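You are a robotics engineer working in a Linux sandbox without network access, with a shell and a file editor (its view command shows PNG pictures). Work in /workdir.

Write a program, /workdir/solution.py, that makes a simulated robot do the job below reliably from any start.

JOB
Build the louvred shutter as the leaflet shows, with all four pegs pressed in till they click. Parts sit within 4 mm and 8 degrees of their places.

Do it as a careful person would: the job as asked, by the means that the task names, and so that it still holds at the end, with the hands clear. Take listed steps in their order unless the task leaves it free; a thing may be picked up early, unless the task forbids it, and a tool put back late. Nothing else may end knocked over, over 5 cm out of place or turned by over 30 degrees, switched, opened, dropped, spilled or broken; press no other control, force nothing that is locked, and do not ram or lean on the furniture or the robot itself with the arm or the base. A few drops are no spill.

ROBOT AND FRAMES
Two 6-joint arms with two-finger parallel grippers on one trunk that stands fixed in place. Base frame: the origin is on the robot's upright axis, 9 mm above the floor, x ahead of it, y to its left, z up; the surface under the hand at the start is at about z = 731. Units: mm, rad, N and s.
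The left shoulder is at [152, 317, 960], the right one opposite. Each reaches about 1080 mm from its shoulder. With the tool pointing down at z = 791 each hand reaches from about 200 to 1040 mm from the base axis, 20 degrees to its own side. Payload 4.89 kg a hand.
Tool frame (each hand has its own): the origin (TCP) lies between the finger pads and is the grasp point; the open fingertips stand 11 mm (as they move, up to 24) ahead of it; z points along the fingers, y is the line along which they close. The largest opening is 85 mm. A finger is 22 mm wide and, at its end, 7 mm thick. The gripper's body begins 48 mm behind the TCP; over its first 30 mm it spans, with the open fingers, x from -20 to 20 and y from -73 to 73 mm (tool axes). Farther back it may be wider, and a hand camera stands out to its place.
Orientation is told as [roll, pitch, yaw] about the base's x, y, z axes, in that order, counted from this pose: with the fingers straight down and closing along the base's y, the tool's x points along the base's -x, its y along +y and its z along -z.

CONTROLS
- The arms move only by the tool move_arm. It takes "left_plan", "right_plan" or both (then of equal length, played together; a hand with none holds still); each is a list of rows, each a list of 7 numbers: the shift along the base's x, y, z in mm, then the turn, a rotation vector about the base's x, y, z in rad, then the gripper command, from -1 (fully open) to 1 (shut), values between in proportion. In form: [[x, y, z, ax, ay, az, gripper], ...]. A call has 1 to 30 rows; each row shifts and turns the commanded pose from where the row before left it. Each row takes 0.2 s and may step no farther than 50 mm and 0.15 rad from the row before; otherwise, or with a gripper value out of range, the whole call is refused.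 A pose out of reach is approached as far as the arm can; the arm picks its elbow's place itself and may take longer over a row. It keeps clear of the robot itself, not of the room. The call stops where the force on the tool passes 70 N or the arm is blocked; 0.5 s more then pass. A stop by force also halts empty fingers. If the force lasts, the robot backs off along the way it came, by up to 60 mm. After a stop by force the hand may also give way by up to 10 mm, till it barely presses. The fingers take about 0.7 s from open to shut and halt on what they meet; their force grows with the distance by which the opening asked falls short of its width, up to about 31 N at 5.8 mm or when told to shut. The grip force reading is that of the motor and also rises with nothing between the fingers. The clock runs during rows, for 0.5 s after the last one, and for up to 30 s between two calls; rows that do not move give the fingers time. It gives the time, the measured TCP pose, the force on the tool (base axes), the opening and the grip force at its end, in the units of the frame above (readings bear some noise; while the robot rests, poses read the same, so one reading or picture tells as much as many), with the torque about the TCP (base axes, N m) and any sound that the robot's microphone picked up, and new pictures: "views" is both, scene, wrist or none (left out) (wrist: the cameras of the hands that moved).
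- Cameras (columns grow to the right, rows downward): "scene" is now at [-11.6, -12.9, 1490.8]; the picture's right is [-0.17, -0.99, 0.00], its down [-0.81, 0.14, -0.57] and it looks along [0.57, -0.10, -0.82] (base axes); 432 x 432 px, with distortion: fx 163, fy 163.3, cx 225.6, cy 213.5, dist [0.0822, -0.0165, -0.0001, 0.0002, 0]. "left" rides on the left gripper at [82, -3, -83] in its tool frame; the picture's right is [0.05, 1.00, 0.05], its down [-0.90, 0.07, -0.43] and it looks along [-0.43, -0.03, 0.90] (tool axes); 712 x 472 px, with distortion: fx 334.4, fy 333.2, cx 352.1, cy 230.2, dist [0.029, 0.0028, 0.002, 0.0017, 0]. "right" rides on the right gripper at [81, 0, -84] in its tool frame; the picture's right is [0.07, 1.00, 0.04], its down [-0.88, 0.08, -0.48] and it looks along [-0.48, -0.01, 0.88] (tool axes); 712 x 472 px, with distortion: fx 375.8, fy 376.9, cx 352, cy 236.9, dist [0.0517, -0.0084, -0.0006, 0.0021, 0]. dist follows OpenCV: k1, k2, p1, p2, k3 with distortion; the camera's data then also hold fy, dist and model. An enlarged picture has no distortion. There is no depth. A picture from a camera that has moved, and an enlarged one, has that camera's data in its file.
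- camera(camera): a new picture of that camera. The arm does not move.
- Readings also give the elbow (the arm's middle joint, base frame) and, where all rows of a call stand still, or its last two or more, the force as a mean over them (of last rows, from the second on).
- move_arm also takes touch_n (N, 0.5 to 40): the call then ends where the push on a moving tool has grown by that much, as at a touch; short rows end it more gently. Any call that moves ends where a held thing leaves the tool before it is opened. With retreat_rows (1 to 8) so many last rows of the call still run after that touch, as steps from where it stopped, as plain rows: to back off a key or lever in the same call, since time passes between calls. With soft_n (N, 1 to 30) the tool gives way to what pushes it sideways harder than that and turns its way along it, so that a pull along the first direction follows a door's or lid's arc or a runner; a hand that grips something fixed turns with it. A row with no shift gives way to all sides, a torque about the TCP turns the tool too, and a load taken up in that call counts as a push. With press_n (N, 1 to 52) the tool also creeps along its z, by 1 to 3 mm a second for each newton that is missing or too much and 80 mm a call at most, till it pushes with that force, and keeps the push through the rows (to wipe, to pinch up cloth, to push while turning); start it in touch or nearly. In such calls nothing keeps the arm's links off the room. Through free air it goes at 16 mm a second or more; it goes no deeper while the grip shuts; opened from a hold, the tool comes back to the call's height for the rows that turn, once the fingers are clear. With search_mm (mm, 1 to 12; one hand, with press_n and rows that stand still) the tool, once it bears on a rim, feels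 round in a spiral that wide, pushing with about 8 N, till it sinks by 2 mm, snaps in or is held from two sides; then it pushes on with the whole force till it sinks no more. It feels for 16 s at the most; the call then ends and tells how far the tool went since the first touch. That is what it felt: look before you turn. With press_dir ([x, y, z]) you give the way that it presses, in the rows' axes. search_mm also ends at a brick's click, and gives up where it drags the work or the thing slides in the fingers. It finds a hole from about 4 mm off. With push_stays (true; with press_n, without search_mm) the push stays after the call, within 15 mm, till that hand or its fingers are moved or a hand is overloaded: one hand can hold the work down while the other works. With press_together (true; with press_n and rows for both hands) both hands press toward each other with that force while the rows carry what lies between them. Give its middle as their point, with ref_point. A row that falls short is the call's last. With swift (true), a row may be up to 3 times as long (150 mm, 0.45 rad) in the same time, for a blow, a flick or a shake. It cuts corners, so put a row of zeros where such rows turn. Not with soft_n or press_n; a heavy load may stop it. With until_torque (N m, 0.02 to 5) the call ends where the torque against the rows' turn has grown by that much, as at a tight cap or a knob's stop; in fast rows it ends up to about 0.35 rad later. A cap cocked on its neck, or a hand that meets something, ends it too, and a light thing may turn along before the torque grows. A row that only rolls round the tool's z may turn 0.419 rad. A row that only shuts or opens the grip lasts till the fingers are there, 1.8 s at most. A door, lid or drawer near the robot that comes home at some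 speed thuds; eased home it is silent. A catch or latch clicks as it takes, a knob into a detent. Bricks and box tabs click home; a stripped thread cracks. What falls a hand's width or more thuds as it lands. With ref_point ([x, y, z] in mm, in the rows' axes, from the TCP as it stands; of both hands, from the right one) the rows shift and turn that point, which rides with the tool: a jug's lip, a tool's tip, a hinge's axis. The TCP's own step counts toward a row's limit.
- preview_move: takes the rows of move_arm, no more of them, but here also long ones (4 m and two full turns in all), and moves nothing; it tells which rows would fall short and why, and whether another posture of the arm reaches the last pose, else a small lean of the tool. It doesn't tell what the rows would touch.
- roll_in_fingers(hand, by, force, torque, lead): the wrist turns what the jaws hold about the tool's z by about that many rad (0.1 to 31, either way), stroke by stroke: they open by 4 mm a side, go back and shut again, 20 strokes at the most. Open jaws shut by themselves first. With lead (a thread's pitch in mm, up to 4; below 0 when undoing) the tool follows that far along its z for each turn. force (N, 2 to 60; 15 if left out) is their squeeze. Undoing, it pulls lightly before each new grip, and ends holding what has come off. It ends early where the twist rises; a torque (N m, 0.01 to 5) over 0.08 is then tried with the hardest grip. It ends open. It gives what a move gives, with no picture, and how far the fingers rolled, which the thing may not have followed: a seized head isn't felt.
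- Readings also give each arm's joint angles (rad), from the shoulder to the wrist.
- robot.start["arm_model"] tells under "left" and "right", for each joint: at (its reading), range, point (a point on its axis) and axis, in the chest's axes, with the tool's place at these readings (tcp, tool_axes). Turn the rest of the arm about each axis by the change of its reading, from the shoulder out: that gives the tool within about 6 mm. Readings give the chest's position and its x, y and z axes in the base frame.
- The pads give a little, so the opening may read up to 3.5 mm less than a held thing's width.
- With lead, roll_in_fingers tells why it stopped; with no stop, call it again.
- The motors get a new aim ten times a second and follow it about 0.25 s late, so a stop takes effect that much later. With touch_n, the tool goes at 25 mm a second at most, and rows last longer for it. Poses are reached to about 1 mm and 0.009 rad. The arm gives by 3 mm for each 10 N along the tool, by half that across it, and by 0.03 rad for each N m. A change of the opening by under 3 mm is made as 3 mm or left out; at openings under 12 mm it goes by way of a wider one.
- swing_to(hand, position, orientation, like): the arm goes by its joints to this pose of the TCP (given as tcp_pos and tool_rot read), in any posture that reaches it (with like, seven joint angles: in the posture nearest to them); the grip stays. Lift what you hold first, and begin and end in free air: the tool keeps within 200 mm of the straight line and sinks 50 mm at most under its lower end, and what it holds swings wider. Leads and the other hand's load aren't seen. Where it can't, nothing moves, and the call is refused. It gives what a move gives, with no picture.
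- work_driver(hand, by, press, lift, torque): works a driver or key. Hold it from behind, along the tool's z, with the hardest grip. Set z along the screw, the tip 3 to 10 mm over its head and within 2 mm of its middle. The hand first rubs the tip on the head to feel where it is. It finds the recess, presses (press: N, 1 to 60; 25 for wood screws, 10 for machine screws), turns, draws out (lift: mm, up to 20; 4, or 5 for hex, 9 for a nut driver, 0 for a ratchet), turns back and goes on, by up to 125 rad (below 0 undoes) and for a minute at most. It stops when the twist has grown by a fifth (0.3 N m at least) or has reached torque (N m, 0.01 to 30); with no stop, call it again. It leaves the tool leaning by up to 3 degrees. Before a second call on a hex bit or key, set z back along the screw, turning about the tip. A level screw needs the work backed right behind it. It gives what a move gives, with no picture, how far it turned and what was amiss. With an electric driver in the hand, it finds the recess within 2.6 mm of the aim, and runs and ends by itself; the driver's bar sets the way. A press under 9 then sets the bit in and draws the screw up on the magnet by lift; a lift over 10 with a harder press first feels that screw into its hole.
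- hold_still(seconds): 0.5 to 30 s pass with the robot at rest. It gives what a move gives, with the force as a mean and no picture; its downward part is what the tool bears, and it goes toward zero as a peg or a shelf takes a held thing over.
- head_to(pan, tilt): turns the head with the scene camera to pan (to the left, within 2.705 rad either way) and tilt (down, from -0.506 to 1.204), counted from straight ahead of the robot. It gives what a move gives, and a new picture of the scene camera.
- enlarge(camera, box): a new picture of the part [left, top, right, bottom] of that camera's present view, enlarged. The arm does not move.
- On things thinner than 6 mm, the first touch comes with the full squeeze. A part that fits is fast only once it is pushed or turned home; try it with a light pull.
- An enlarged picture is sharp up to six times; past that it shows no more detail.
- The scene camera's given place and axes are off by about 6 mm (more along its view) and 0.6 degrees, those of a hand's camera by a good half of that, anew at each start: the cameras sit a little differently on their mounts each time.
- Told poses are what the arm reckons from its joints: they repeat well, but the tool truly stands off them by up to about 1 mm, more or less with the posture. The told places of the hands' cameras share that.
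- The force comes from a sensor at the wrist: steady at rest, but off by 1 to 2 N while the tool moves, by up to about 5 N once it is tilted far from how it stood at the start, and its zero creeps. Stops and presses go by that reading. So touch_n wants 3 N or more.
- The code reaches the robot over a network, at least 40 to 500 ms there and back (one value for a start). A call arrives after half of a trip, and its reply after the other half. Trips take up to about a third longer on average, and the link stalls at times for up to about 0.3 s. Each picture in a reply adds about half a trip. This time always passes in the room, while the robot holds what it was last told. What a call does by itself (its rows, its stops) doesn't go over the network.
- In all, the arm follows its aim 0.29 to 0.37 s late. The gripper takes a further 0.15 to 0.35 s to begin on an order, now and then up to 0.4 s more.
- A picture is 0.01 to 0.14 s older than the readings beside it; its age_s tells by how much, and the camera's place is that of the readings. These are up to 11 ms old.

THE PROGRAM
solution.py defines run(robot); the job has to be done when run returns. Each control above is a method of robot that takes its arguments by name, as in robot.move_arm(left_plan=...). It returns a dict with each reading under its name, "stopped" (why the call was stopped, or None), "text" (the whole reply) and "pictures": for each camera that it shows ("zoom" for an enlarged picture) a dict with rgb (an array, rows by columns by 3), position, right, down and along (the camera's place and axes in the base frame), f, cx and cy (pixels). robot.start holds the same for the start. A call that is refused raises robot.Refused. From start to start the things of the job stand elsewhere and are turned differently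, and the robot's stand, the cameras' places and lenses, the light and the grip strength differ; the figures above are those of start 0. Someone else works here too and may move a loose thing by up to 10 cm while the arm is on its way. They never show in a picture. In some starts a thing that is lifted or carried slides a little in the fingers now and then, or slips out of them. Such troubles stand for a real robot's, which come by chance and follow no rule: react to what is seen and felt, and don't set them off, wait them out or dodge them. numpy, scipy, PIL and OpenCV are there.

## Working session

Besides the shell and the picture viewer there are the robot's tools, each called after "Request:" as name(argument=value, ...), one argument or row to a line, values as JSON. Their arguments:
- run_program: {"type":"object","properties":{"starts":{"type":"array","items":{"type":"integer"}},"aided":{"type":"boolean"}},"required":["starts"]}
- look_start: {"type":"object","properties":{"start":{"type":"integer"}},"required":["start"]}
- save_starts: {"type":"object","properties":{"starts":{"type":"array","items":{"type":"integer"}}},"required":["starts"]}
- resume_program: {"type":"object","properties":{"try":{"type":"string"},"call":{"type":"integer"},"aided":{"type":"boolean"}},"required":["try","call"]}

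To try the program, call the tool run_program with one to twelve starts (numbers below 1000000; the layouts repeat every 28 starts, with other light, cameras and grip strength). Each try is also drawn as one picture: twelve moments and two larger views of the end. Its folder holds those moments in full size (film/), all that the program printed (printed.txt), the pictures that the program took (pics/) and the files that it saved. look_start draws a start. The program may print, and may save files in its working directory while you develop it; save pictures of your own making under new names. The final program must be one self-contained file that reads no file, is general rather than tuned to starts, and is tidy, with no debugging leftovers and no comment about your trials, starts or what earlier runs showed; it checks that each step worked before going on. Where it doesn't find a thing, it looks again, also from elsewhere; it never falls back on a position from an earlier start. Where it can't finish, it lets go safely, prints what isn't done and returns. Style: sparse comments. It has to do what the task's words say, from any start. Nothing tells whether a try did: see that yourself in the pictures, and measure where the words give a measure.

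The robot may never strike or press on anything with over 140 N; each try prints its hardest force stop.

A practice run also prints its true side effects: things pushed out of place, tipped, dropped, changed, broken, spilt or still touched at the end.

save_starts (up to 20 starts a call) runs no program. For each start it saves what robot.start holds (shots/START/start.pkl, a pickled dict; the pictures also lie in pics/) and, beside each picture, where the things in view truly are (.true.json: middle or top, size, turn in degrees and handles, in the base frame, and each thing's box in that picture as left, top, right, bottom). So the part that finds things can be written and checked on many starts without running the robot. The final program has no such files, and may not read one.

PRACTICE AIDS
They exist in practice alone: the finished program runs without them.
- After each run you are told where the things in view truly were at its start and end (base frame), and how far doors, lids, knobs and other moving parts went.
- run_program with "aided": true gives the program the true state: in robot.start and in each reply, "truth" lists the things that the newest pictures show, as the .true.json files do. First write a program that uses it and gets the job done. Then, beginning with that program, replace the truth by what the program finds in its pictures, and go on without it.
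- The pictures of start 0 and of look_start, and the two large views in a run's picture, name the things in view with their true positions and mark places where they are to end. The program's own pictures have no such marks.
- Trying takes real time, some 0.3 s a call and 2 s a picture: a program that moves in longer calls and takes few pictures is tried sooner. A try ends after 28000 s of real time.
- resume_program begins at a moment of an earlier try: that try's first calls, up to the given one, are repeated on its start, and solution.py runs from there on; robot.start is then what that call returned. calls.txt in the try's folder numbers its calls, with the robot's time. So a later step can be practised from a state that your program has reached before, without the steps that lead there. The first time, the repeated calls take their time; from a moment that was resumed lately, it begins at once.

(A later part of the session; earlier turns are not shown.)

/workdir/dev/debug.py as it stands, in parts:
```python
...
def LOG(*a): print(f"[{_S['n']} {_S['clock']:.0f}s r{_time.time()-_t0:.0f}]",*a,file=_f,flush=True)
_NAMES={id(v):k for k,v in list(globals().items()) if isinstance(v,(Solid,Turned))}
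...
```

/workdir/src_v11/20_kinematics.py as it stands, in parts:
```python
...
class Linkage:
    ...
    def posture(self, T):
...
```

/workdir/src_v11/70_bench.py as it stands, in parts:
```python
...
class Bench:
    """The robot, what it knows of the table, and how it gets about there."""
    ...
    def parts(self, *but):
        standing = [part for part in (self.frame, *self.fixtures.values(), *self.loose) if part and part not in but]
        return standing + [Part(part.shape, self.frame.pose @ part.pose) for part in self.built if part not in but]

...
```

View /workdir/v/a.png

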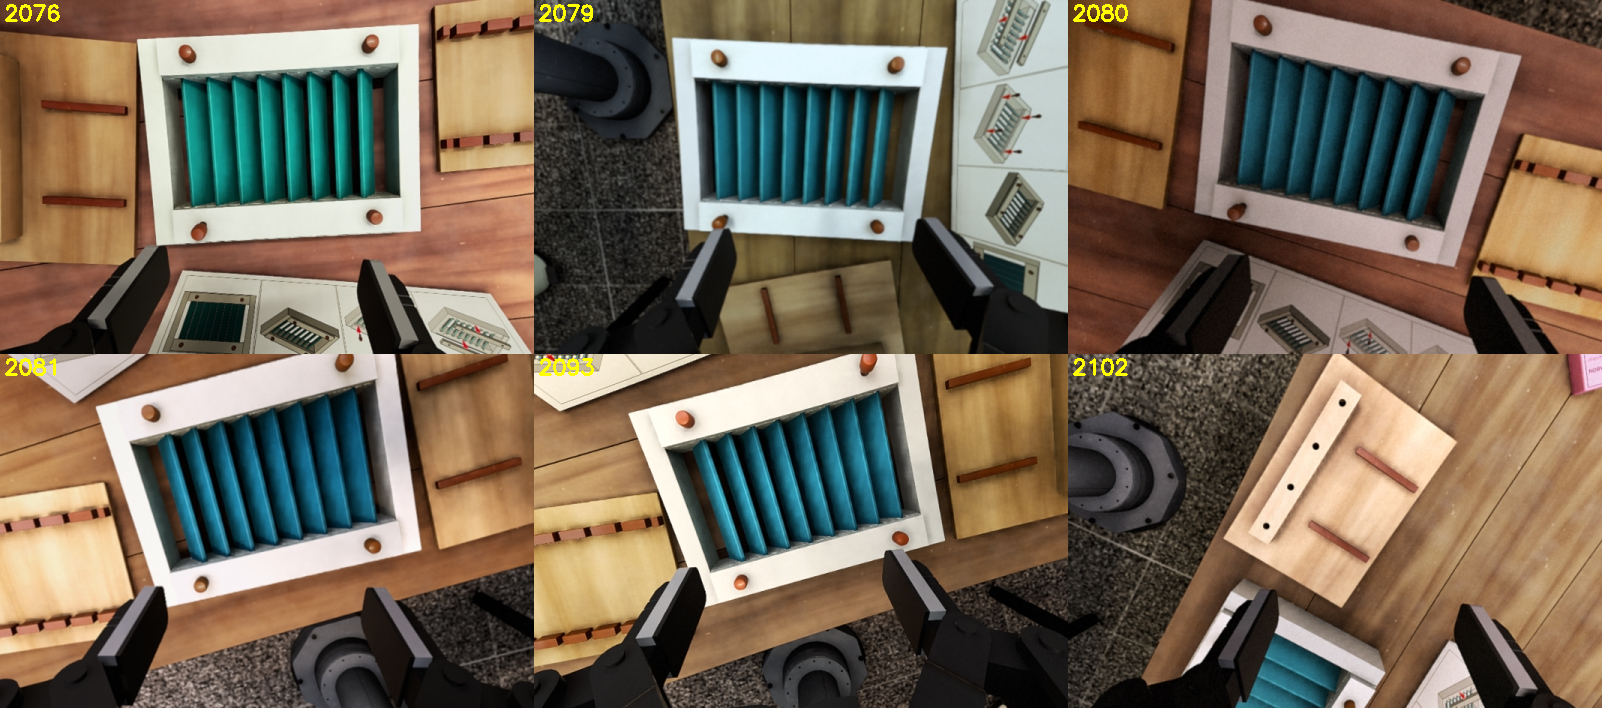

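```bash
cd /workdir && cat >> dev/debug.py <<'E'
_way0=Bench.way_to
def _way(j,hand,target):
    r=_way0(j,hand,target)
    if r[0]<-12 and _sys._getframe(1).f_code.co_name=='travel':
        LOG('NOWAY',hand.name,r[0],hand.linkage.posture(hand.pose).round(2).tolist(),hand.linkage.posture(target).round(2).tolist(),[f.name for f in _tb.extract_stack()[-12:] if f.name!='g'])
        _pickle.dump(dict(hand=hand.name,target=target,table=j.table,parts=[(_NAMES[id(p.shape)],p.pose) for p in j.parts()],hands=[(h.pose,h.opening,h.asked,h.linkage.outmost) for h in j.hands]),open(f"w{_S['n']:03d}.pkl",'wb'))
    return r
Bench.way_to=_way
E
./build.sh dev/debug.py; cat src/20_kinematics.py
```

```text
# -------------------------------------------------------------- kinematics

DOWN = np.diag([-1.0, 1.0, -1.0, 1.0])
UPPER_ARM, FOREARM, SIDE_STEP, WRIST, TOOL = 425.4, 391.9, 134.1, 100.0, 242.3
STRETCH = UPPER_ARM + FOREARM - 8
ROLL_LIMIT = 3.0
STEEPEST = 1.38  # keeps the elbows ahead of the trunk
SECTOR = 0.7  # keeps the arms near the work and off whatever stands beside the robot
WIDEST = 85.2
CAMERA_BODY = Box.between((40, -36, -135), (104, 36, -72))


def fingertip(opening):
    """How far the fingertips stand ahead of the TCP."""
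    return np.interp(opening, (0, 21, 43, 64, 85), (24.2, 24.3, 22.3, 18.0, 11.0))


def hand_spheres(opening):
    w, t = opening / 2, fingertip(opening)
    rows = [(x, w + y, t - z, 1) for x in (-10, -5, 0, 5, 10) for y in (1, 6.5) for z in (1, 6, 12, 22, 36)
            if z == 1 or abs(x) != 5]
    rows += [(x, w + y, t - z, 4) for x in (-4, 4) for y, z in ((9.5, 21), (10.5, 30), (14, 39))]
    rows += [(x, w + 25.5, t - 51, 7) for x in (-9, 0, 9)]
    knuckle = np.interp(opening, (0, 85), (55, 63)), np.interp(opening, (0, 85), (-63, -87))
    rows += [(x, *knuckle, 9) for x in (-11, 11)]
    rows += [(x, (knuckle[0] + w + 25.5) / 2, (knuckle[1] + t - 51) / 2, 8) for x in (-11, 11)]
    rows += [(x, y, z, 8) for x in (-13, 13) for y, z in ((w + 8, t - 46), (14, -54))]
    rows += [(x, -y, z, r) for x, y, z, r in rows]
    rows += [(0, 0, -100, 40), (0, 0, -135, 43), (0, 0, -175, 45)]
    rows += [(84, -14, -92, 22), (84, 14, -92, 22), (58, 0, -118, 22)]
    rows = np.array(rows, float)
    return rows[:, :3], rows[:, 3]


def hand_boxes(opening):
    """The gripper's outline, for telling what it hides."""
    w, t = opening / 2, fingertip(opening)
    boxes = [Box.between((-20, -66, -95), (20, 66, -62)), Box.between((-38, -42, -300), (38, 42, -78))]
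    for s in (-1, 1):
        boxes += [Box.between((-11, s * w, t - 38), (11, s * (w + 7.5), t)),
                  Box.between((-8, s * (w + 6), t - 40), (8, s * (w + 16), t - 14)),
                  Box.between((-19, s * (w + 1), -60), (19, s * (w + 33), t - 37)),
                  Box.between((-19, s * 14, -70), (19, s * min(w + 52, 74), t - 54))]
    return boxes


class Linkage:
    """One arm's geometry.

    A posture is (pan, wrist distance, TCP height, pitch, lean, roll).
    """

    def __init__(self, side, shoulder):
        self.side, self.shoulder = side, np.asarray(shoulder, float)
        self.outmost = 0.45

    def posture(self, T):
        wrist = at(T) - TOOL * T[..., :3, 2] - self.shoulder
        out = np.sqrt(np.maximum(length(wrist[..., :2]) ** 2 - SIDE_STEP ** 2, 1))
        pan = heading(wrist) + self.side * np.arctan2(SIDE_STEP, out)
        M = turn(Z, -pan) @ T @ DOWN
        pitch = np.arctan2(M[..., 0, 2], M[..., 2, 2])
        lean = np.arcsin(np.clip(-M[..., 1, 2], -1, 1))
        roll = np.arctan2(M[..., 1, 0], M[..., 1, 1])
        return np.stack([pan, out - WRIST * np.cos(pitch), T[..., 2, 3], pitch, lean, roll], -1)

    def wrist_height(self, u):
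        pitch, lean = u[..., 3], u[..., 4]
        return u[..., 2] + TOOL * np.cos(pitch) * np.cos(lean) + WRIST * np.sin(pitch) - self.shoulder[2]

    def raised(self, u):
        """The upper arm's angle above the horizontal."""
        out, up = u[..., 1], self.wrist_height(u)
        d = np.clip(np.hypot(out, up), 50, UPPER_ARM + FOREARM - 0.1)
        return np.arctan2(up, out) + np.arccos((d * d + UPPER_ARM ** 2 - FOREARM ** 2) / (2 * d * UPPER_ARM))

    def in_plane(self, u, out, inward, up):
        c, s = np.cos(u[..., 0]), np.sin(u[..., 0])
        return self.shoulder + np.stack([out * c + self.side * inward * s, out * s - self.side * inward * c, up], -1)

    def pose(self, u):
        T = turn(Z, u[..., 0]) @ turn(Y, u[..., 3]) @ turn(X, u[..., 4]) @ turn(Z, u[..., 5]) @ DOWN
        wrist = self.in_plane(u, u[..., 1] + WRIST * np.cos(u[..., 3]), SIDE_STEP,
                              self.wrist_height(u) - WRIST * np.sin(u[..., 3]))
        T[..., :3, 3] = wrist + TOOL * T[..., :3, 2]
        return T

    def spare_reach(self, T, steepest=STEEPEST, slack=0.0):
        """Reach left over in mm; below zero where the arm cannot take the pose."""
        u = self.posture(T)
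        spare = STRETCH - np.hypot(u[..., 1], self.wrist_height(u))
        easy = (abs(u[..., 3:]) - slack < (1.45, 1.2, ROLL_LIMIT)).all(-1) & (self.raised(u) < steepest)
        return np.where(easy & (self.side * u[..., 0] - slack < self.outmost), spare, -100.0)

    def route(self, postures):
        u = np.concatenate([np.linspace(a, b, int((abs(b - a) / (0.03, 20, 20, 0.06, 0.06, 0.1)).max()) + 2)
                            for a, b in zip(postures, postures[1:])])
        farthest = np.sqrt(np.maximum((STRETCH + 4) ** 2 - self.wrist_height(u) ** 2, 1))
        u[1:-1, 1] = np.minimum(u[:, 1], farthest)[1:-1]
        return self.pose(u)

    def spheres(self, T):
        u = self.posture(T)
        out, up = u[..., 1], self.wrist_height(u)
        elbow_out, elbow_up = UPPER_ARM * np.cos(self.raised(u)), UPPER_ARM * np.sin(self.raised(u))
        balls = [(at(T) - back * T[..., :3, 2], 54) for back in (215, 262)]
        balls += [(self.in_plane(u, out + k * np.cos(u[..., 3]), SIDE_STEP, up - k * np.sin(u[..., 3])), 54) for k in (-20, 40)]
        balls += [(self.in_plane(u, out, inward, up), 54) for inward in (70, -10)]
        for k in np.linspace(0, 0.85, 6):
            balls += [(self.in_plane(u, elbow_out + k * (out - elbow_out), 7, elbow_up + k * (up - elbow_up)), 70 - 25 * k),
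                      (self.in_plane(u, (1 - k) * elbow_out, 138, (1 - k) * elbow_up), 75)]
        return np.stack([b[0] for b in balls], -2), np.array([b[1] for b in balls], float)


def paced(poses, pace):
    """Poses for evenly timed rows along a path, slower at both ends."""
    move, rotation = step_between(poses[:-1], poses[1:])
    run = np.r_[0, np.cumsum(np.maximum(length(move) / pace, length(rotation) * 330 / pace) + 1e-6)]
    count = int(run[-1]) + 3
    speed = np.minimum(np.minimum(np.arange(count), np.arange(count)[::-1]) + 1, 3)
    marks = np.interp(np.cumsum(speed) / speed.sum() * run[-1], run, np.arange(len(run)))
    k = np.minimum(marks.astype(int), len(move) - 1)
    share = (marks - k)[:, None]
    return stepped(poses[k], share * move[k], share * rotation[k])
```

Request:
run_program(
  starts=[2080,2079,2082,2084,2076],
  aided=true,
)

```text
start 2080: the program ran to its end; ended at 1150 s after 561 calls; force stops 0; side effects: none; picture: runs/046_start2080/film.png
truly, at the start (base frame, mm): white shutter frame middle [765.0, -219.0, 768.0], turned -92.0 degrees; teal slat middle [846.0, 248.0, 775.0], turned 86.0 degrees; teal slat middle [844.0, 212.0, 775.0], turned 86.0 degrees; teal slat middle [842.0, 176.0, 775.0], turned 86.0 degrees; teal slat middle [839.0, 140.0, 775.0], turned 86.0 degrees; teal slat middle [837.0, 105.0, 775.0], turned 86.0 degrees; teal slat middle [835.0, 69.0, 775.0], turned 86.0 degrees; teal slat middle [832.0, 33.0, 775.0], turned 86.0 degrees; teal slat middle [830.0, -3.0, 775.0], turned 86.0 degrees; white cover strip middle [761.0, -446.0, 769.0], turned -11.0 degrees; white cover strip middle [722.0, -518.0, 769.0], turned 177.0 degrees; wooden peg middle [545.0, -568.0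, 753.0], turned -5.0 degrees; wooden peg middle [704.0, -601.0, 776.0], turned -116.0 degrees; peg board middle [743.0, -530.0, 763.0], turned -96.0 degrees
truly, at the end (base frame, mm): white shutter frame middle [764.0, -219.0, 768.0], turned -92.0 degrees; teal slat middle [768.0, -113.0, 767.0], turned 88.0 degrees; teal slat middle [760.0, -323.0, 767.0], turned 88.0 degrees; teal slat middle [766.0, -143.0, 767.0], turned 88.0 degrees; teal slat middle [765.0, -233.0, 767.0], turned 88.0 degrees; teal slat middle [765.0, -173.0, 767.0], turned 88.0 degrees; teal slat middle [765.0, -203.0, 767.0], turned -92.0 degrees; teal slat middle [763.0, -263.0, 767.0], turned -92.0 degrees; teal slat middle [762.0, -293.0, 767.0], turned 88.0 degrees; white cover strip middle [861.0, -222.0, 793.0], turned 88.0 degrees; white cover strip middle [668.0, -215.0, 793.0], turned -92.0 degrees; wooden peg middle [857.0, -322.0, 794.0], turned -121.0 degrees; folded red t-shirt middle [848.0, 534.0, 776.0], turned -97.0 degrees; folded red t-shirt middle [858.0, 525.0, 755.0], turned -99.0 degrees; peg board middle [743.0, -530.0, 763.0], turned -96.0 degrees; pink wrapped soap middle [1046.0, 399.0, 755.0], turned -82.0 degrees
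Setback: no free way for the arm.
Setback: no free way for the arm.
Setback: no free way for the arm.
Setback: no free way for the arm.
Setback: no free way for the arm.

start 2079: the program ran to its end; ended at 1086 s after 458 calls; force stops 0; side effects: none; picture: runs/046_start2079/film.png
truly, at the start (base frame, mm): white shutter frame middle [830.0, -34.0, 772.0], turned -169.0 degrees; teal slat middle [742.0, 445.0, 779.0], turned 100.0 degrees; teal slat middle [748.0, 409.0, 779.0], turned 100.0 degrees; teal slat middle [755.0, 374.0, 779.0], turned 100.0 degrees; teal slat middle [761.0, 338.0, 779.0], turned 100.0 degrees; teal slat middle [768.0, 303.0, 779.0], turned 100.0 degrees; teal slat middle [764.0, 265.0, 779.0], turned 100.0 degrees; teal slat middle [781.0, 232.0, 779.0], turned 100.0 degrees; teal slat middle [787.0, 197.0, 779.0], turned 100.0 degrees; white cover strip middle [874.0, -245.0, 773.0], turned -159.0 degrees; white cover strip middle [890.0, -327.0, 773.0], turned 17.0 degrees; wooden peg middle [799.0, -499.0, 757.0], turned -174.0 degrees; wooden peg middle [907.0, -386.0, 780.0], turned -10.0 degrees; wooden peg middle [961.0, -362.0, 780.0], turned -49.0 degrees; wooden peg middle [739.0, -227.0, 757.0], turned -87.0 degrees; slat board middle [765.0, 321.0, 761.0], turned -80.0 degrees
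truly, at the end (base frame, mm): white shutter frame middle [831.0, -34.0, 772.0], turned -169.0 degrees; teal slat middle [758.0, -48.0, 771.0], turned 11.0 degrees; teal slat middle [876.0, -26.0, 771.0], turned 11.0 degrees; teal slat middle [935.0, -14.0, 771.0], turned 11.0 degrees; teal slat middle [787.0, -42.0, 771.0], turned 11.0 degrees; teal slat middle [846.0, -31.0, 771.0], turned -169.0 degrees; teal slat middle [905.0, -20.0, 771.0], turned 11.0 degrees; teal slat middle [728.0, -53.0, 771.0], turned 11.0 degrees; teal slat middle [817.0, -38.0, 771.0], turned 11.0 degrees; white cover strip middle [849.0, -129.0, 797.0], turned -169.0 degrees; white cover strip middle [813.0, 60.0, 797.0], turned 11.0 degrees; wooden peg middle [911.0, 79.0, 798.0], turned 122.0 degrees; wooden peg middle [751.0, -147.0, 798.0], turned -20.0 degrees; folded red t-shirt middle [627.0, 697.0, 780.0], turned -75.0 degrees; folded red t-shirt middle [639.0, 692.0, 759.0], turned -78.0 degrees; pink wrapped soap middle [860.0, 623.0, 759.0], turned -90.0 degrees
Setback: a part slipped from the fingers.
Setback: the frame does not show where it was.

start 2082: the program ran to its end; ended at 1092 s after 523 calls; force stops 0; side effects: none; picture: runs/046_start2082/film.png
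truly, at the start (base frame, mm): white shutter frame middle [812.0, -49.0, 766.0], turned -84.0 degrees; teal slat middle [823.0, 414.0, 773.0], turned 90.0 degrees; teal slat middle [823.0, 378.0, 773.0], turned 90.0 degrees; teal slat middle [824.0, 342.0, 773.0], turned 90.0 degrees; teal slat middle [824.0, 306.0, 773.0], turned 90.0 degrees; teal slat middle [824.0, 270.0, 773.0], turned 90.0 degrees; teal slat middle [825.0, 234.0, 773.0], turned 90.0 degrees; teal slat middle [825.0, 198.0, 773.0], turned 90.0 degrees; teal slat middle [825.0, 162.0, 773.0], turned 90.0 degrees; white cover strip middle [855.0, -277.0, 767.0], turned 6.0 degrees; white cover strip middle [855.0, -347.0, 767.0], turned -176.0 degrees; wooden peg middle [835.0, -471.0, 751.0], turned 159.0 degrees; wooden peg middle [838.0, -409.0, 775.0], turned -23.0 degrees; wooden peg middle [898.0, -402.0, 775.0], turned -2.0 degrees; wooden peg middle [992.0, -489.0, 751.0], turned -163.0 degrees; peg board middle [863.0, -351.0, 761.0], turned -84.0 degrees
truly, at the end (base frame, mm): white shutter frame middle [813.0, -47.0, 766.0], turned -84.0 degrees; teal slat middle [815.0, -61.0, 766.0], turned 96.0 degrees; teal slat middle [802.0, 58.0, 766.0], turned 96.0 degrees; teal slat middle [808.0, -2.0, 766.0], turned -84.0 degrees; teal slat middle [805.0, 28.0, 766.0], turned 96.0 degrees; teal slat middle [812.0, -32.0, 766.0], turned -84.0 degrees; teal slat middle [825.0, -151.0, 766.0], turned -84.0 degrees; teal slat middle [821.0, -121.0, 766.0], turned 96.0 degrees; teal slat middle [819.0, -91.0, 766.0], turned 96.0 degrees; white cover strip middle [909.0, -36.0, 791.0], turned 96.0 degrees; white cover strip middle [718.0, -58.0, 791.0], turned -84.0 degrees; wooden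 peg middle [920.0, -136.0, 793.0], turned -125.0 degrees; wooden peg middle [729.0, -157.0, 793.0], turned -32.0 degrees; wooden peg middle [707.0, 42.0, 793.0], turned 27.0 degrees; wooden peg middle [898.0, 63.0, 793.0], turned -138.0 degrees; folded red t-shirt middle [751.0, 689.0, 775.0], turned -85.0 degrees
Setback: a part slipped from the fingers.
Setback: the slat does not sit in its place.
Setback: the slat sticks in its slot.

start 2084: the program ran to its end; ended at 859 s after 434 calls; force stops 0; side effects: none; picture: runs/046_start2084/film.png
truly, at the start (base frame, mm): white shutter frame middle [833.0, -25.0, 760.0], turned -105.0 degrees; teal slat middle [910.0, 417.0, 767.0], turned 73.0 degrees; teal slat middle [900.0, 382.0, 767.0], turned 73.0 degrees; teal slat middle [890.0, 348.0, 767.0], turned 73.0 degrees; teal slat middle [879.0, 313.0, 767.0], turned 73.0 degrees; teal slat middle [869.0, 279.0, 767.0], turned 73.0 degrees; teal slat middle [858.0, 244.0, 767.0], turned 73.0 degrees; teal slat middle [848.0, 210.0, 767.0], turned 73.0 degrees; teal slat middle [838.0, 175.0, 767.0], turned 73.0 degrees; white cover strip middle [805.0, -251.0, 761.0], turned 175.0 degrees; white cover strip middle [798.0, -325.0, 761.0], turned 171.0 degrees; wooden peg middle [702.0, -450.0, 745.0], turned 116.0 degrees; wooden peg middle [764.0, -377.0, 768.0], turned -34.0 degrees; wooden peg middle [824.0, -382.0, 768.0], turned -147.0 degrees; wooden peg middle [635.0, -237.0, 745.0], turned 135.0 degrees; slat board middle [874.0, 296.0, 749.0], turned -107.0 degrees
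truly, at the end (base frame, mm): white shutter frame middle [833.0, -24.0, 760.0], turned -106.0 degrees; teal slat middle [820.0, -66.0, 759.0], turned 74.0 degrees; teal slat middle [813.0, -95.0, 759.0], turned 74.0 degrees; teal slat middle [804.0, -124.0, 759.0], turned 74.0 degrees; teal slat middle [830.0, -38.0, 759.0], turned 74.0 degrees; teal slat middle [837.0, -9.0, 759.0], turned 74.0 degrees; teal slat middle [862.0, 78.0, 759.0], turned 74.0 degrees; teal slat middle [845.0, 20.0, 759.0], turned 74.0 degrees; teal slat middle [854.0, 49.0, 759.0], turned 74.0 degrees; white cover strip middle [926.0, -50.0, 785.0], turned -106.0 degrees; white cover strip middle [740.0, 2.0, 785.0], turned -106.0 degrees; wooden peg middle [898.0, -146.0, 786.0], turned -165.0 degrees; wooden peg middle [714.0, -94.0, 786.0], turned -19.0 degrees; wooden peg middle [767.0, 98.0, 787.0], turned -119.0 degrees; wooden peg middle [952.0, 47.0, 786.0], turned -150.0 degrees; folded red t-shirt middle [903.0, 719.0, 768.0], turned -97.0 degrees
Setback: the part does not show in the fingers.
Setback: the part does not show in the fingers.

start 2076: the program ran to its end; ended at 1072 s after 450 calls; force stops 0; side effects: none; picture: runs/046_start2076/film.png
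truly, at the start (base frame, mm): white shutter frame middle [764.0, -314.0, 764.0], turned -109.0 degrees; teal slat middle [863.0, 145.0, 771.0], turned 72.0 degrees; teal slat middle [852.0, 111.0, 771.0], turned 72.0 degrees; teal slat middle [841.0, 77.0, 771.0], turned 72.0 degrees; teal slat middle [830.0, 42.0, 771.0], turned 72.0 degrees; teal slat middle [819.0, 8.0, 771.0], turned 72.0 degrees; teal slat middle [808.0, -26.0, 771.0], turned 72.0 degrees; teal slat middle [797.0, -61.0, 771.0], turned 72.0 degrees; teal slat middle [787.0, -95.0, 771.0], turned 72.0 degrees; white cover strip middle [700.0, -524.0, 765.0], turned -26.0 degrees; white cover strip middle [652.0, -589.0, 765.0], turned 162.0 degrees; wooden peg middle [566.0, -370.0, 749.0], turned 154.0 degrees; wooden peg middle [609.0, -646.0, 772.0], turned 59.0 degrees; wooden peg middle [670.0, -653.0, 773.0], turned 80.0 degrees; wooden peg middle [560.0, -420.0, 749.0], turned -108.0 degrees; slat board middle [825.0, 25.0, 753.0], turned -108.0 degrees
truly, at the end (base frame, mm): white shutter frame middle [765.0, -314.0, 764.0], turned -109.0 degrees; teal slat middle [730.0, -412.0, 764.0], turned -109.0 degrees; teal slat middle [799.0, -214.0, 764.0], turned 71.0 degrees; teal slat middle [789.0, -242.0, 764.0], turned 71.0 degrees; teal slat middle [770.0, -299.0, 764.0], turned 71.0 degrees; teal slat middle [761.0, -327.0, 764.0], turned 71.0 degrees; teal slat middle [749.0, -355.0, 764.0], turned -109.0 degrees; teal slat middle [740.0, -384.0, 764.0], turned -109.0 degrees; teal slat middle [780.0, -270.0, 764.0], turned -109.0 degrees; white cover strip middle [673.0, -281.0, 789.0], turned 71.0 degrees; white cover strip middle [856.0, -345.0, 789.0], turned 71.0 degrees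; wooden peg middle [822.0, -440.0, 791.0], turned 165.0 degrees; wooden peg middle [641.0, -376.0, 791.0], turned 76.0 degrees; wooden peg middle [707.0, -187.0, 791.0], turned -82.0 degrees; folded red t-shirt middle [893.0, 443.0, 773.0], turned -103.0 degrees; folded red t-shirt middle [902.0, 433.0, 751.0], turned -106.0 degrees
```

```bash
cd /workdir; grep -v "fit fit_frame\|check_tray" runs/046_start2080/log.txt | awk '/DONE 10/{p=1} p' | cut -c1-260 | head -60; echo; grep -v "fit fit_frame\|check_tray" runs/046_start2084/log.txt | grep -B7 -A5 "does not show" | cut -c1-200 | head -50
```

```text
[271 547s r755] fill DONE 10
[273 549s r758]   fit recheck_strip LAID_STRIP 0.99 d [-0.1 -0.   0.1] r[-0. -0.  0.] 
[279 561s r776]   fit confirm_peg PEG 0.85 d [-0.6 -0.5  2.2] r[-3.4  2.2 -0. ] true [-0.6  0.   0.2]
[283 569s r787]   fit confirm_peg PEG 0.84 d [ 1.   0.8 -0.6] r[ 3.6 -3.9  0. ] true [-0.8 -0.2  0.5]
[285 573s r793] NOWAY right -inf [-0.63, 468.95, 896.5, 0.17, 0.14, -0.31] [-0.96, 97.24, 853.75, -0.66, 0.42, -2.47] ['fill', 'find', 'find_pegs', 'follow', 'confirm_peg', 'peer', 'go', 'travel', '_way']
[285 573s r793] SETBACK travel no free way for the arm
[291 583s r805]   fit sitting PEG 0.19 d [-1.1  1.1  5.4] r[-0.8 -0.5  0. ] 
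[293 586s r809]   fit recheck_strip LAID_STRIP 0.99 d [-0.  0.  0.] r[-0. -0.  0.] 
[299 598s r826]   fit confirm_peg PEG 0.83 d [-0.1 -0.2  3.3] r[-1.5 -0.  -0. ] true [-0.6  0.3  0.5]
[303 605s r837]   fit confirm_peg PEG 0.83 d [ 0.4  0.4 -0.8] r[ 3.1 -1.3 -0. ] true [ 0.1 -0.9  0.4]
[307 614s r848]   fit confirm_peg PEG 0.92 d [-2.8 -0.   0.3] r[ 0.1 -1.6  0. ] true [ 0.7 -0.7  0.7]
[309 618s r853] NOWAY right -inf [-0.39, 479.33, 894.4, 0.17, -0.13, 0.65] [-0.58, 123.5, 844.55, -0.75, 0.03, 2.83] ['fill', 'find', 'find_pegs', 'follow', 'confirm_peg', 'peer', 'go', 'travel', '_way']
[309 618s r853] SETBACK travel no free way for the arm
[315 628s r864]   fit sitting PEG 0.19 d [-1.2  1.1  5.6] r[-0.9 -0.6  0. ] 
[317 631s r868]   fit recheck_strip LAID_STRIP 0.99 d [ 0. -0.  0.] r[-0.  0. -0.] 
[323 642s r884]   fit confirm_peg PEG 0.84 d [0.7 0.5 1.3] r[ 1.2 -2.9 -0. ] true [-1.7  0.3  0.4]
[327 650s r895]   fit confirm_peg PEG 0.84 d [ 0.5  0.7 -0.6] r[ 3.  -1.7  0. ] true [-0.5 -0.6  0.9]
[331 659s r907]   fit confirm_peg PEG 0.89 d [-3.5 -0.   0.2] r[-0.1 -1.   0. ] true [ 1.1 -0.4  0.5]
[333 663s r913] NOWAY right -inf [-0.63, 466.43, 896.2, 0.16, 0.13, -0.31] [-0.96, 97.48, 849.72, -0.66, 0.42, -2.47] ['fill', 'find', 'find_pegs', 'follow', 'confirm_peg', 'peer', 'go', 'travel', '_way']
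[333 663s r913] SETBACK travel no free way for the arm
[339 674s r926]   fit sitting PEG 0.18 d [-1.   1.3  5. ] r[-0.8 -0.4 -0. ] true [477.2 196.2 -36.8]
[341 678s r930]   fit recheck_strip LAID_STRIP 1.00 d [-0.  -0.  -0.1] r[ 0. -0. -0.] 
[347 688s r946]   fit confirm_peg PEG 0.88 d [-0.3 -0.5  4.5] r[-0.9 -0.3 -0.1] true [-1.   0.3  0.8]
[351 696s r956]   fit confirm_peg PEG 0.85 d [ 0.4  1.3 -1.8] r[ 5.7 -1.2  0. ] true [-0.4 -0.6  0.8]
[355 705s r968]   fit confirm_peg PEG 0.87 d [-1.5  0.1  0.2] r[0.1 0.9 0. ] true [ 0.3 -0.7 -0.3]
[359 713s r978]   fit confirm_peg PEG 0.54 d [-4.6 -0.1  4.2] r[-0.3 16.5 -0.5] true [ -66.2 -111.9   13.3]
[359 713s r979]   fit confirm_peg PEG 0.40 d [-0.8  0.5 -5.3] r[ 7.1  7.9 -0.2] true [  64.7 -112.    16.1]
[366 730s r1006] NOWAY right -inf [-0.63, 463.03, 897.4, 0.17, 0.13, -0.31] [-0.28, 211.42, 859.95, -0.55, -0.3, 1.77] ['fill', 'find', 'find_pegs', 'follow', 'confirm_peg', 'peer', 'go', 'travel', '_way']
[366 730s r1006] SETBACK travel no free way for the arm
[372 740s r1018]   fit sitting PEG 0.19 d [1.4 0.8 5.4] r[-0.7  0.7 -0. ] 
[374 743s r1023]   fit recheck_strip LAID_STRIP 0.99 d [-0.  0. -0.] r[-0. -0. -0.] 
[380 756s r1042]   fit confirm_peg PEG 0.82 d [ 0.  -0.1 10.6] r[0.5 4.5 0. ] true [-0.4  0.8  0.4]
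[384 764s r1052]   fit confirm_peg PEG 0.80 d [ 0.2  1.6 -1.6] r[ 6.2 -0.3  0. ] true [-0.4 -0.6  0.4]
[388 772s r1062]   fit confirm_peg PEG 0.87 d [-2.2 -0.  -0. ] r[-0.3  0.   0. ] true [ 0.7 -0.5  0.5]
[392 780s r1072]   fit confirm_peg PEG 0.58 d [-5.5 -0.4 -0.9] r[-1.3  5.1 -0. ] true [   3.6   61.5 -102.6]
[399 796s r1103] NOWAY right -inf [-0.64, 462.38, 896.8, 0.16, 0.14, -0.31] [-0.28, 211.31, 861.2, -0.55, -0.3, 1.77] ['fill', 'find', 'find_pegs', 'follow', 'confirm_peg', 'peer', 'go', 'travel', '_way']
[399 796s r1103] SETBACK travel no free way for the arm
[405 807s r1115]   fit sitting PEG 0.19 d [1.  0.3 6.6] r[-0.1  0.6 -0. ] 
[407 810s r1118]   fit recheck_strip LAID_STRIP 0.99 d [-0. -0.  0.] r[-0. -0.  0.] 
[413 824s r1136]   fit confirm_peg PEG 0.82 d [0.1 0.3 1.7] r[-0.3 -0.3 -0. ] true [-0.4  0.4  0.4]
[417 833s r1147]   fit confirm_peg PEG 0.82 d [0.3 0.2 0.9] r[ 1.3 -1.5  0. ] true [-0.4 -0.5  0.5]
[421 841s r1158]   fit confirm_peg PEG 0.84 d [-1.5 -0.1 -0.1] r[-0.1 -0.1 -0. ] true [ 0.1 -0.9  0.1]
[425 849s r1168]   fit confirm_peg PEG 0.83 d [1.5 0.1 0. ] r[-0.3  0.8  0. ] true [0.  0.8 0.4]
[425 849s r1168] find PEG missing 0 [ 748 -566  776] [ 704 -600  776] [ 854 -598  763] [ 546 -569  753]
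[425 849s r1183] plan_pick right [ 748.4 -566.4  775.6] grasp 10 [ 0.   0.  31.3] w16 tilt 0 cam [0.5 0.9 0. ]
[431 876s r1208] feel left [-0.4 -0.2  0.4] F[ 1.3  0.1 -0.2]
[432 878s r1210] jaws right 0 -> 15.9 at [ 748.8 -566.1  806.3] tilt 1 cam [ 0.5  0.9 -0. ]
[434 880s r1214]   fit check_hold PEG 0.93 d [-0.1 -0.3  0.2] r[ 0.7 -1.8 -0. ] true [0.5 0.9 0.9]
[436 886s r1226]   fit recheck_strip LAID_STRIP 0.99 d [-0. -0. -0.] r[-0. -0.  0.] 
[438 891s r1234]   fit check_hold PEG 0.95 d [-0.1 -0.4  0.3] r[0.2 0.2 0. ] true [ 0.7  0.9 -0.2]
[440 891s r1237]   fit insert_peg STRIP 0.94 d [0.1 0.2 0.1] r[ 0.2  0.  -0. ] true [-0.2 -1.4 -0.4]
[442 895s r1248] feel left [-0.6 -0.3  0.1] F[1.5 0.3 0.5] load [-100.   -95.3   66.2]
[443 896s r1255] feel left [0.3 0.  0. ] F[ 2.5 -0.5  0.3] load [-99.2 -97.4  66.2]
[444 898s r1265]   ! right stopped in row 4 (right hand): touch  F [0.9, 0.5, -4.3] op 15.9
[444 898s r1265] feel left [-0.7 -0.5 -8.1] F[ 0.9  0.5 -4.3] load [-99.6 -97.2  61.4]
[445 900s r1272] jaws right 23 -> 23.2 at [ 670.1 -114.6  837.1] tilt 2 cam [-0.5  0.9 -0. ]
[450 908s r1283]   fit sitting PEG 0.96 d [-0.4  0.8 11.6] r[-0.3 -0.5  0. ] true [ 0.2 -1.6  1.8]
[452 914s r1291]   ! right stopped in row 8 (right hand): touch  F [1.8, 0.7, 0.3] op 0.0
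[452 914s r1291] feel left [ -0.3  -0.5 -16.2] F[1.8 0.7 0.3]
[453 918s r1312]   ! right  ['heard: snap'] F [0.9, -1.8, 14.9] op 0.0

[42 72s r102] find SLAT missing 0 [869 279 766] [879 313 766] [911 417 766] [900 382 766] [890 348 766] [848 209 766] [859 244 766] [838 175 766]
[42 72s r112] plan_pick left [858.8 243.9 766. ] grasp 118 [ 0.  -0.7 23.8] w6 tilt 10 cam [-0.9  0.3 -0.2]
[48 93s r130] feel left [ 0.  -0.2  0.6] F[-0.7  0.  -0.5]
[49 95s r133] jaws left 0 -> 6.0 at [858.  244.4 789.5] tilt 10 cam [-0.9  0.3 -0.2]
[51 97s r136]   fit check_hold SLAT 0.75 d [ 0.2 -0.2 -0. ] r[ 0.1 -0.3  0.1] true [ 0.2 -0.2  0.5]
[53 100s r142]   fit check_hold SLAT 0.52 d [-0.6 -0.3  0. ] r[-0.2  1.   0.1] true [-0.3  0.1  0. ]
[56 109s r158]   fit measure_hold SLAT 0.29 d [ -0.1 -11.8  -1.8] r[-17.6  -1.3   0.3] true [-0.5  0.   4.1]
[56 109s r158] unseen bring the part does not show in the fingers
[59 117s r174]   fit check_hold SLAT 0.96 d [ 0.1 -0.3  0. ] r[-0.  -0.2 -0.1] true [ 0.1 -0.  -0. ]
[62 128s r188]   fit measure_hold SLAT 0.65 d [  0.3 -10.5   2.5] r[-17.3  -0.5   0.1] true [ 0.  -0.  -0.4]
[64 136s r200]   fit check_hold SLAT 0.53 d [-0.5  0.5  0.1] r[0.  0.1 0. ] true [ 0.1 -0.3 -0.3]
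[67 145s r214]   fit measure_hold SLAT 0.28 d [ -0.2 -10.5  -1.5] r[-17.3  -0.8   0.1] true [ 0.1 -0.7  3.3]
[67 145s r214] unseen bring the part does not show in the fingers
[70 153s r229]   fit check_hold SLAT 0.98 d [-0.4 -0.1  0.1] r[0.  0.1 0.1] true [ 0.2  0.8 -0.3]
[73 162s r242]   fit measure_hold SLAT 0.37 d [ -0.2 -10.1   3.2] r[-17.1   0.    0.2] true [ 0.3  0.9 -1.4]
[75 170s r254]   fit check_hold SLAT 0.58 d [-0.1  0.5 -0.4] r[ 0.1 -0.   0. ] true [ 0.6 -0.3 -0.4]
[77 172s r258] feel left [-0.2  0.6 -0.3] F[-2.5  1.4 -0.2] load [-79.8   3.5  60.5]
[78 173s r259] feel left [-0.9 -0.1 -0.5] F[-1.1  0.8 -0.5] load [-80.6  -0.3  60.7]
```

```bash
cd /workdir && export OMP_NUM_THREADS=1; cat dev/show.py | head -30; sed -n 225,250p src/80_job.py; ls runs/046_start2084/f05*
```

```text
"""show.py out.png scale pkl... : overlays of dumped fits"""
import sys; sys.path.insert(0,'/workdir/dev')
from data import *
def unpack(f):
    d=pickle.load(open(f,'rb')); vs=[]
    for p in d['views']:
        v=View.__new__(View); v.__dict__.update(p); v.image=cv2.imdecode(np.frombuffer(p['image'],np.uint8),1).astype(np.float32); v.blinds=[Box(*b) for b in p['blinds']]; vs.append(v)
    d['views']=vs; d['others']=[Box(*b) for b in d['others']]
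    for k in('parts','built'): d[k]=[Part(globals()[n],P) for n,P in d[k]]
    d['name']=d['shape']; d['shape']=globals().get(d['shape']) or dressed(d['built'])
    return d
if __name__=='__main__':
    ims=[]
    for f in sys.argv[3:]:
        d=unpack(f)
        for v in d['views']:
            im=bgr(v)
            try: drawm(im,v,d['shape'],d['P'],d['others'])
            except Exception as e: print(e)
            cv2.putText(im,f[-28:]+f" {d['sup']:.2f}",(5,18),0,.55,(0,255,255),2); ims.append(im)
    sheet(ims,sys.argv[1],2 if len(ims)<5 else 3,float(sys.argv[2]))
    def measure_hold(self, hand, views):
        """Finds how the part sits in the fingers, from the views of this hand and the other."""
        shape, others = hand.load, self.boxes()
        spread = sliding(shape, hand.hold[1, :3], 8, 1.5)
        found = best_fit(views, shape, hand.pose @ SLIDES @ hand.squared(hand.hold), spread, 7, others)
        slid = [found[0] @ shift(k * end) for k in (15, 30, 45) for end in shape.ends if found[1] < 0.6]
        pose, support = ranked(views, shape, [found, *(fit(views, shape, pose, spread, 7, others) for pose in slid)], others)[0]
        if support < 0.3:
            raise OutOfSight("the part does not show in the fingers")
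        hand.hold = self.refine_hold(hand, views[:1], hand.pose @ hand.squared(inv(hand.pose) @ pose), 0.6, 0.3)[0]

    def check_hold(self, hand, least=0.55):
        """Looks at the held part, and has the other hand look too if it seems to have slid."""
        shape, thought = hand.load, hand.pose @ hand.hold
        views = self.close_views(hand.camera, shape, thought)
        hold, support = self.refine_hold(hand, views, thought, 1.5, 0.6)
        if support > least and length(place(hold, shape.hull) - place(hand.hold, shape.hull)).max() < 3:
            hand.hold = hold
            return views
        witness, closing = self.other(hand), hand.pose[:3, 1]
        sight = closing * np.sign(closing[:2] @ (at(thought) - witness.linkage.shoulder)[:2]) - 0.7 * Z
        try:
            second = self.close_views(self.peer(at(thought), 300, sight, hands=[witness]), shape, thought)
        except OutOfSight:
            second = [self.scene.zoom(at(thought), 150)]
        self.park(witness)
runs/046_start2084/f051_check_hold.pkl
runs/046_start2084/f053_check_hold.pkl
runs/046_start2084/f056_measure_hold.pkl
runs/046_start2084/f058_fit_frame.pkl
runs/046_start2084/f059_check_hold.pkl
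```

```bash
cd /workdir && export OMP_NUM_THREADS=1; python dev/show.py v/a.png 1 runs/046_start2084/f053_check_hold.pkl runs/046_start2084/f056_measure_hold.pkl runs/046_start2084/f059_check_hold.pkl; sed -n 250,262p src/80_job.py; sed -n 1,110p src/50_seeing.py
```

```text
        self.park(witness)
        self.measure_hold(hand, views + second)
        return views

    def plan_handover(self, giver, kind, seat):
        """Gives the part's pose, and flip and grasp for the other hand."""
        taker, backs = self.other(giver), shift(np.outer((0, -15, -35, -60), Z))
        grasps = (kind.flips[:, None] @ kind.grasps).reshape(-1, 4, 4)
        widths = np.tile(kind.widths, len(kind.flips))
        costs = np.tile(kind.costs + self.prospects(taker, kind, seat), len(kind.flips))
        body = [box.moved(inv(giver.hold) @ back) for box in (*hand_boxes(giver.width), *hand_boxes(giver.width + 8), CAMERA_BODY) for back in backs[::2]]
        for width in set(widths):
            points, radii = hand_spheres(width + 12)
# ------------------------------------------------------------------ seeing

def harmonics(angle, signed):
    return np.stack([f(n * angle) for n in ((1, 3) if signed else (2, 4)) for f in (np.cos, np.sin)], -1) * (0.8, 0.8, 0.6, 0.6)


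def edge_field(image, colour):
    """Strength and direction of edges: those that lead out of a colour, or any if none is given."""
    values = colour(image)[..., None] if colour else np.log(image + 20)
    gx, gy = (ndimage.gaussian_filter(values, (1, 1, 0), order) for order in ((0, 1, 0), (1, 0, 0)))
    if colour:
        strength = np.hypot(gx, gy)
        return harmonics(np.arctan2(-gy, -gx)[..., 0], True) * strength / np.hypot(strength, 0.15)
    gx, gy = (g - ndimage.gaussian_filter(g, (1.5, 1.5, 0)) for g in (gx, gy))
    double = ndimage.gaussian_filter(np.stack([(gx * gx - gy * gy).sum(-1), 2 * (gx * gy).sum(-1)], -1), (0.7, 0.7, 0))
    return harmonics(heading(double) / 2, False) * (length(double) / (length(double) + 0.0015))[..., None]


def sweep(views, shape, stances, centre, half, cell, block=400, apart=30, others=(), by_colour=True):
    """Slides the shape, in each stance, over a level area. Gives (score, pose) of the best places."""
    eye, count = at(views[0].pose), np.maximum(np.ceil(2 * np.ones(2) * half / block), 1).astype(int)
    colour = shape.colour if by_colour else None
    side = np.ceil(2 * np.ones(2) * half / count / cell).astype(int)
    reach = max(length(box.corners()).max() for box in shape.boxes)
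    slant = (length((centre - eye)[:2]) + np.max(half)) / (eye[2] - centre[2])
    pad = int(reach * np.hypot(1, min(slant, 1.5)) / cell) + 3
    origin = centre - cell * np.r_[side * count / 2 + pad, 0]
    columns, rows = side * count + 2 * pad
    ground = origin + cell * np.stack([*np.meshgrid(np.arange(columns), np.arange(rows)), np.zeros((rows, columns))], -1)
    field, best_margin = np.zeros((rows, columns, 4), np.float32), np.zeros((rows, columns))
    for view in views:
        pixels = view.project(ground)
        margin = ndimage.distance_transform_cdt(np.pad(view.sees(ground, others), 1))[1:-1, 1:-1]
        smooth = cv2.GaussianBlur(view.image, None, max(0.4 * cell / view.pixel_mm(centre), 0.5))
        use = margin > np.maximum(best_margin, 2)
        field[use], best_margin[use] = edge_field(view.sample(pixels, smooth), colour)[use], margin[use]

    def dropped(points):
        return (eye + (points - eye) * ((centre[2] - eye[2]) / np.minimum(points[:, 2] - eye[2], -1))[:, None])[:, :2]

    scores = np.zeros((count[1] * side[1], count[0] * side[0]), np.float32)
    choice = np.zeros(scores.shape, int)
    for i, j in grid(range(count[0]), range(count[1])).astype(int) * side:
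        window = np.ascontiguousarray(field[j:j + side[1] + 2 * pad, i:i + side[0] + 2 * pad])
        middle = origin[:2] + cell * (np.array((i, j)) + side / 2 + pad)
        here = np.s_[j:j + side[1], i:i + side[0]]
        for k, stance in enumerate(stances if window.any() else ()):
            pose = shift((*middle, 0)) @ stance
            p, along, out = np.swapaxes(shape.outline(place(inv(pose), eye)), 0, 1)
            spots, normals = edge_normals(lambda q: dropped(place(pose, q)), p, along, out)
            spots = np.clip((spots - middle) / cell + pad, 0, 2 * pad).round().astype(int)
            low, high = spots.min(0), spots.max(0)
            kernel = np.zeros((*(high - low + 1)[::-1], 4), np.float32)
            np.add.at(kernel, tuple((spots - low).T[::-1]), harmonics(heading(normals), colour) / len(p))
            score = cv2.matchTemplate(window[low[1]:high[1] + side[1], low[0]:high[0] + side[0]], kernel, cv2.TM_CCORR)
            choice[here][score > scores[here]] = k
            scores[here] = np.maximum(scores[here], score)
    peaks = np.argwhere((scores == ndimage.maximum_filter(scores, int(2 * apart / cell) | 1)) & (scores > 0.1))
    peaks = sorted(peaks, key=lambda ji: -scores[tuple(ji)])[:80]
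    return [(scores[j, i], shift(ground[j + pad, i + pad] * (1, 1, 0)) @ stances[choice[j, i]]) for j, i in peaks]


def edge_normals(project, points, along, out):
    spots = project(points)
    normals = unit(project(points + 0.2 * along) - spots)[:, ::-1] * (1, -1)
    return spots, normals * np.sign((normals * (project(points + 0.2 * out) - spots)).sum(-1, keepdims=True))


class Match:
    """Where a view shows the edges of a shape that is expected within reach mm of a pose."""

    def __init__(self, view, shape, pose, reach, others=()):
        edges = shape.outline(place(inv(pose), at(view.pose)))
        for sideways in (-1.5, 1.5):
            edges = edges[view.sees(place(pose, edges[:, 0] + sideways * edges[:, 2]), others)]
        self.view, self.points, self.outward, self.sought = view, edges[:, 0], edges[:, 2], len(edges)
        spots, self.normals = edge_normals(lambda q: view.project(place(pose, q)), *np.swapaxes(edges, 0, 1))
        self.scale = np.maximum(view.depth(place(pose, self.points)), 20) / view.focal[0]
        pitch = np.maximum(reach / self.scale / 8, 0.5)
        steps = np.arange(-14, 15)
        across = (pitch[:, None] * self.normals)[:, None, None]
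        lines = spots[:, None, None] + across * steps[:, None] + across[..., ::-1] * (1, -1) * np.arange(-2, 3)[:, None, None]
        profile = view.sample(lines).mean(1)
        slope = length(ndimage.gaussian_filter1d(profile, 1, 1, 1))
        contrast = np.maximum(slope - ndimage.uniform_filter1d(slope, 15, 1), 0) / (length(profile) + 20)
        merit = contrast / (contrast + 0.03) * (slope == ndimage.maximum_filter1d(slope, 3, 1))
        if shape.colour:
            inside = shape.colour(profile)
            inside = np.exp(2 * (inside - inside.max(1, keepdims=True))) if shape.colour is white else inside
            step = np.roll(inside, 3, 1) - np.roll(inside, -3, 1) * (0.6 if shape.colour is teal else 1)
            merit *= np.clip(step + 0.6 * (shape.colour is reddish), 0, 1)
        k = np.argmax((merit * np.exp(-(steps / 10) ** 2))[:, 4:-4], 1) + 4
        n = np.arange(len(k))
        before, peak, after = slope[n, k - 1], slope[n, k], slope[n, k + 1]
        fine = np.clip(0.5 * (after - before) / np.maximum(2 * peak - before - after, 1e-6), -0.5, 0.5)
        self.pixels = spots + self.normals * (pitch * (steps[k] + fine))[:, None]
        self.trust = ramp(merit[n, k], 0.1, 0.35) * view.inside(self.pixels)
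        self.blur = 0.25 + 0.35 * self.scale

    def misses(self, pose, camera=None):
        """Distances from the found edges, in units of their accuracy."""
        return ((self.view.project(place(pose, self.points), camera) - self.pixels) * self.normals).sum(-1) * self.scale / self.blur

    def agreeing(self, pose, camera=None):
        return self.trust * np.exp(-(self.misses(pose, camera) / 2) ** 2)


def solve(misses, trust, spread, start, softness):
    """Robust least squares with a prior of the given spread around zero."""
    x = start.copy()
```

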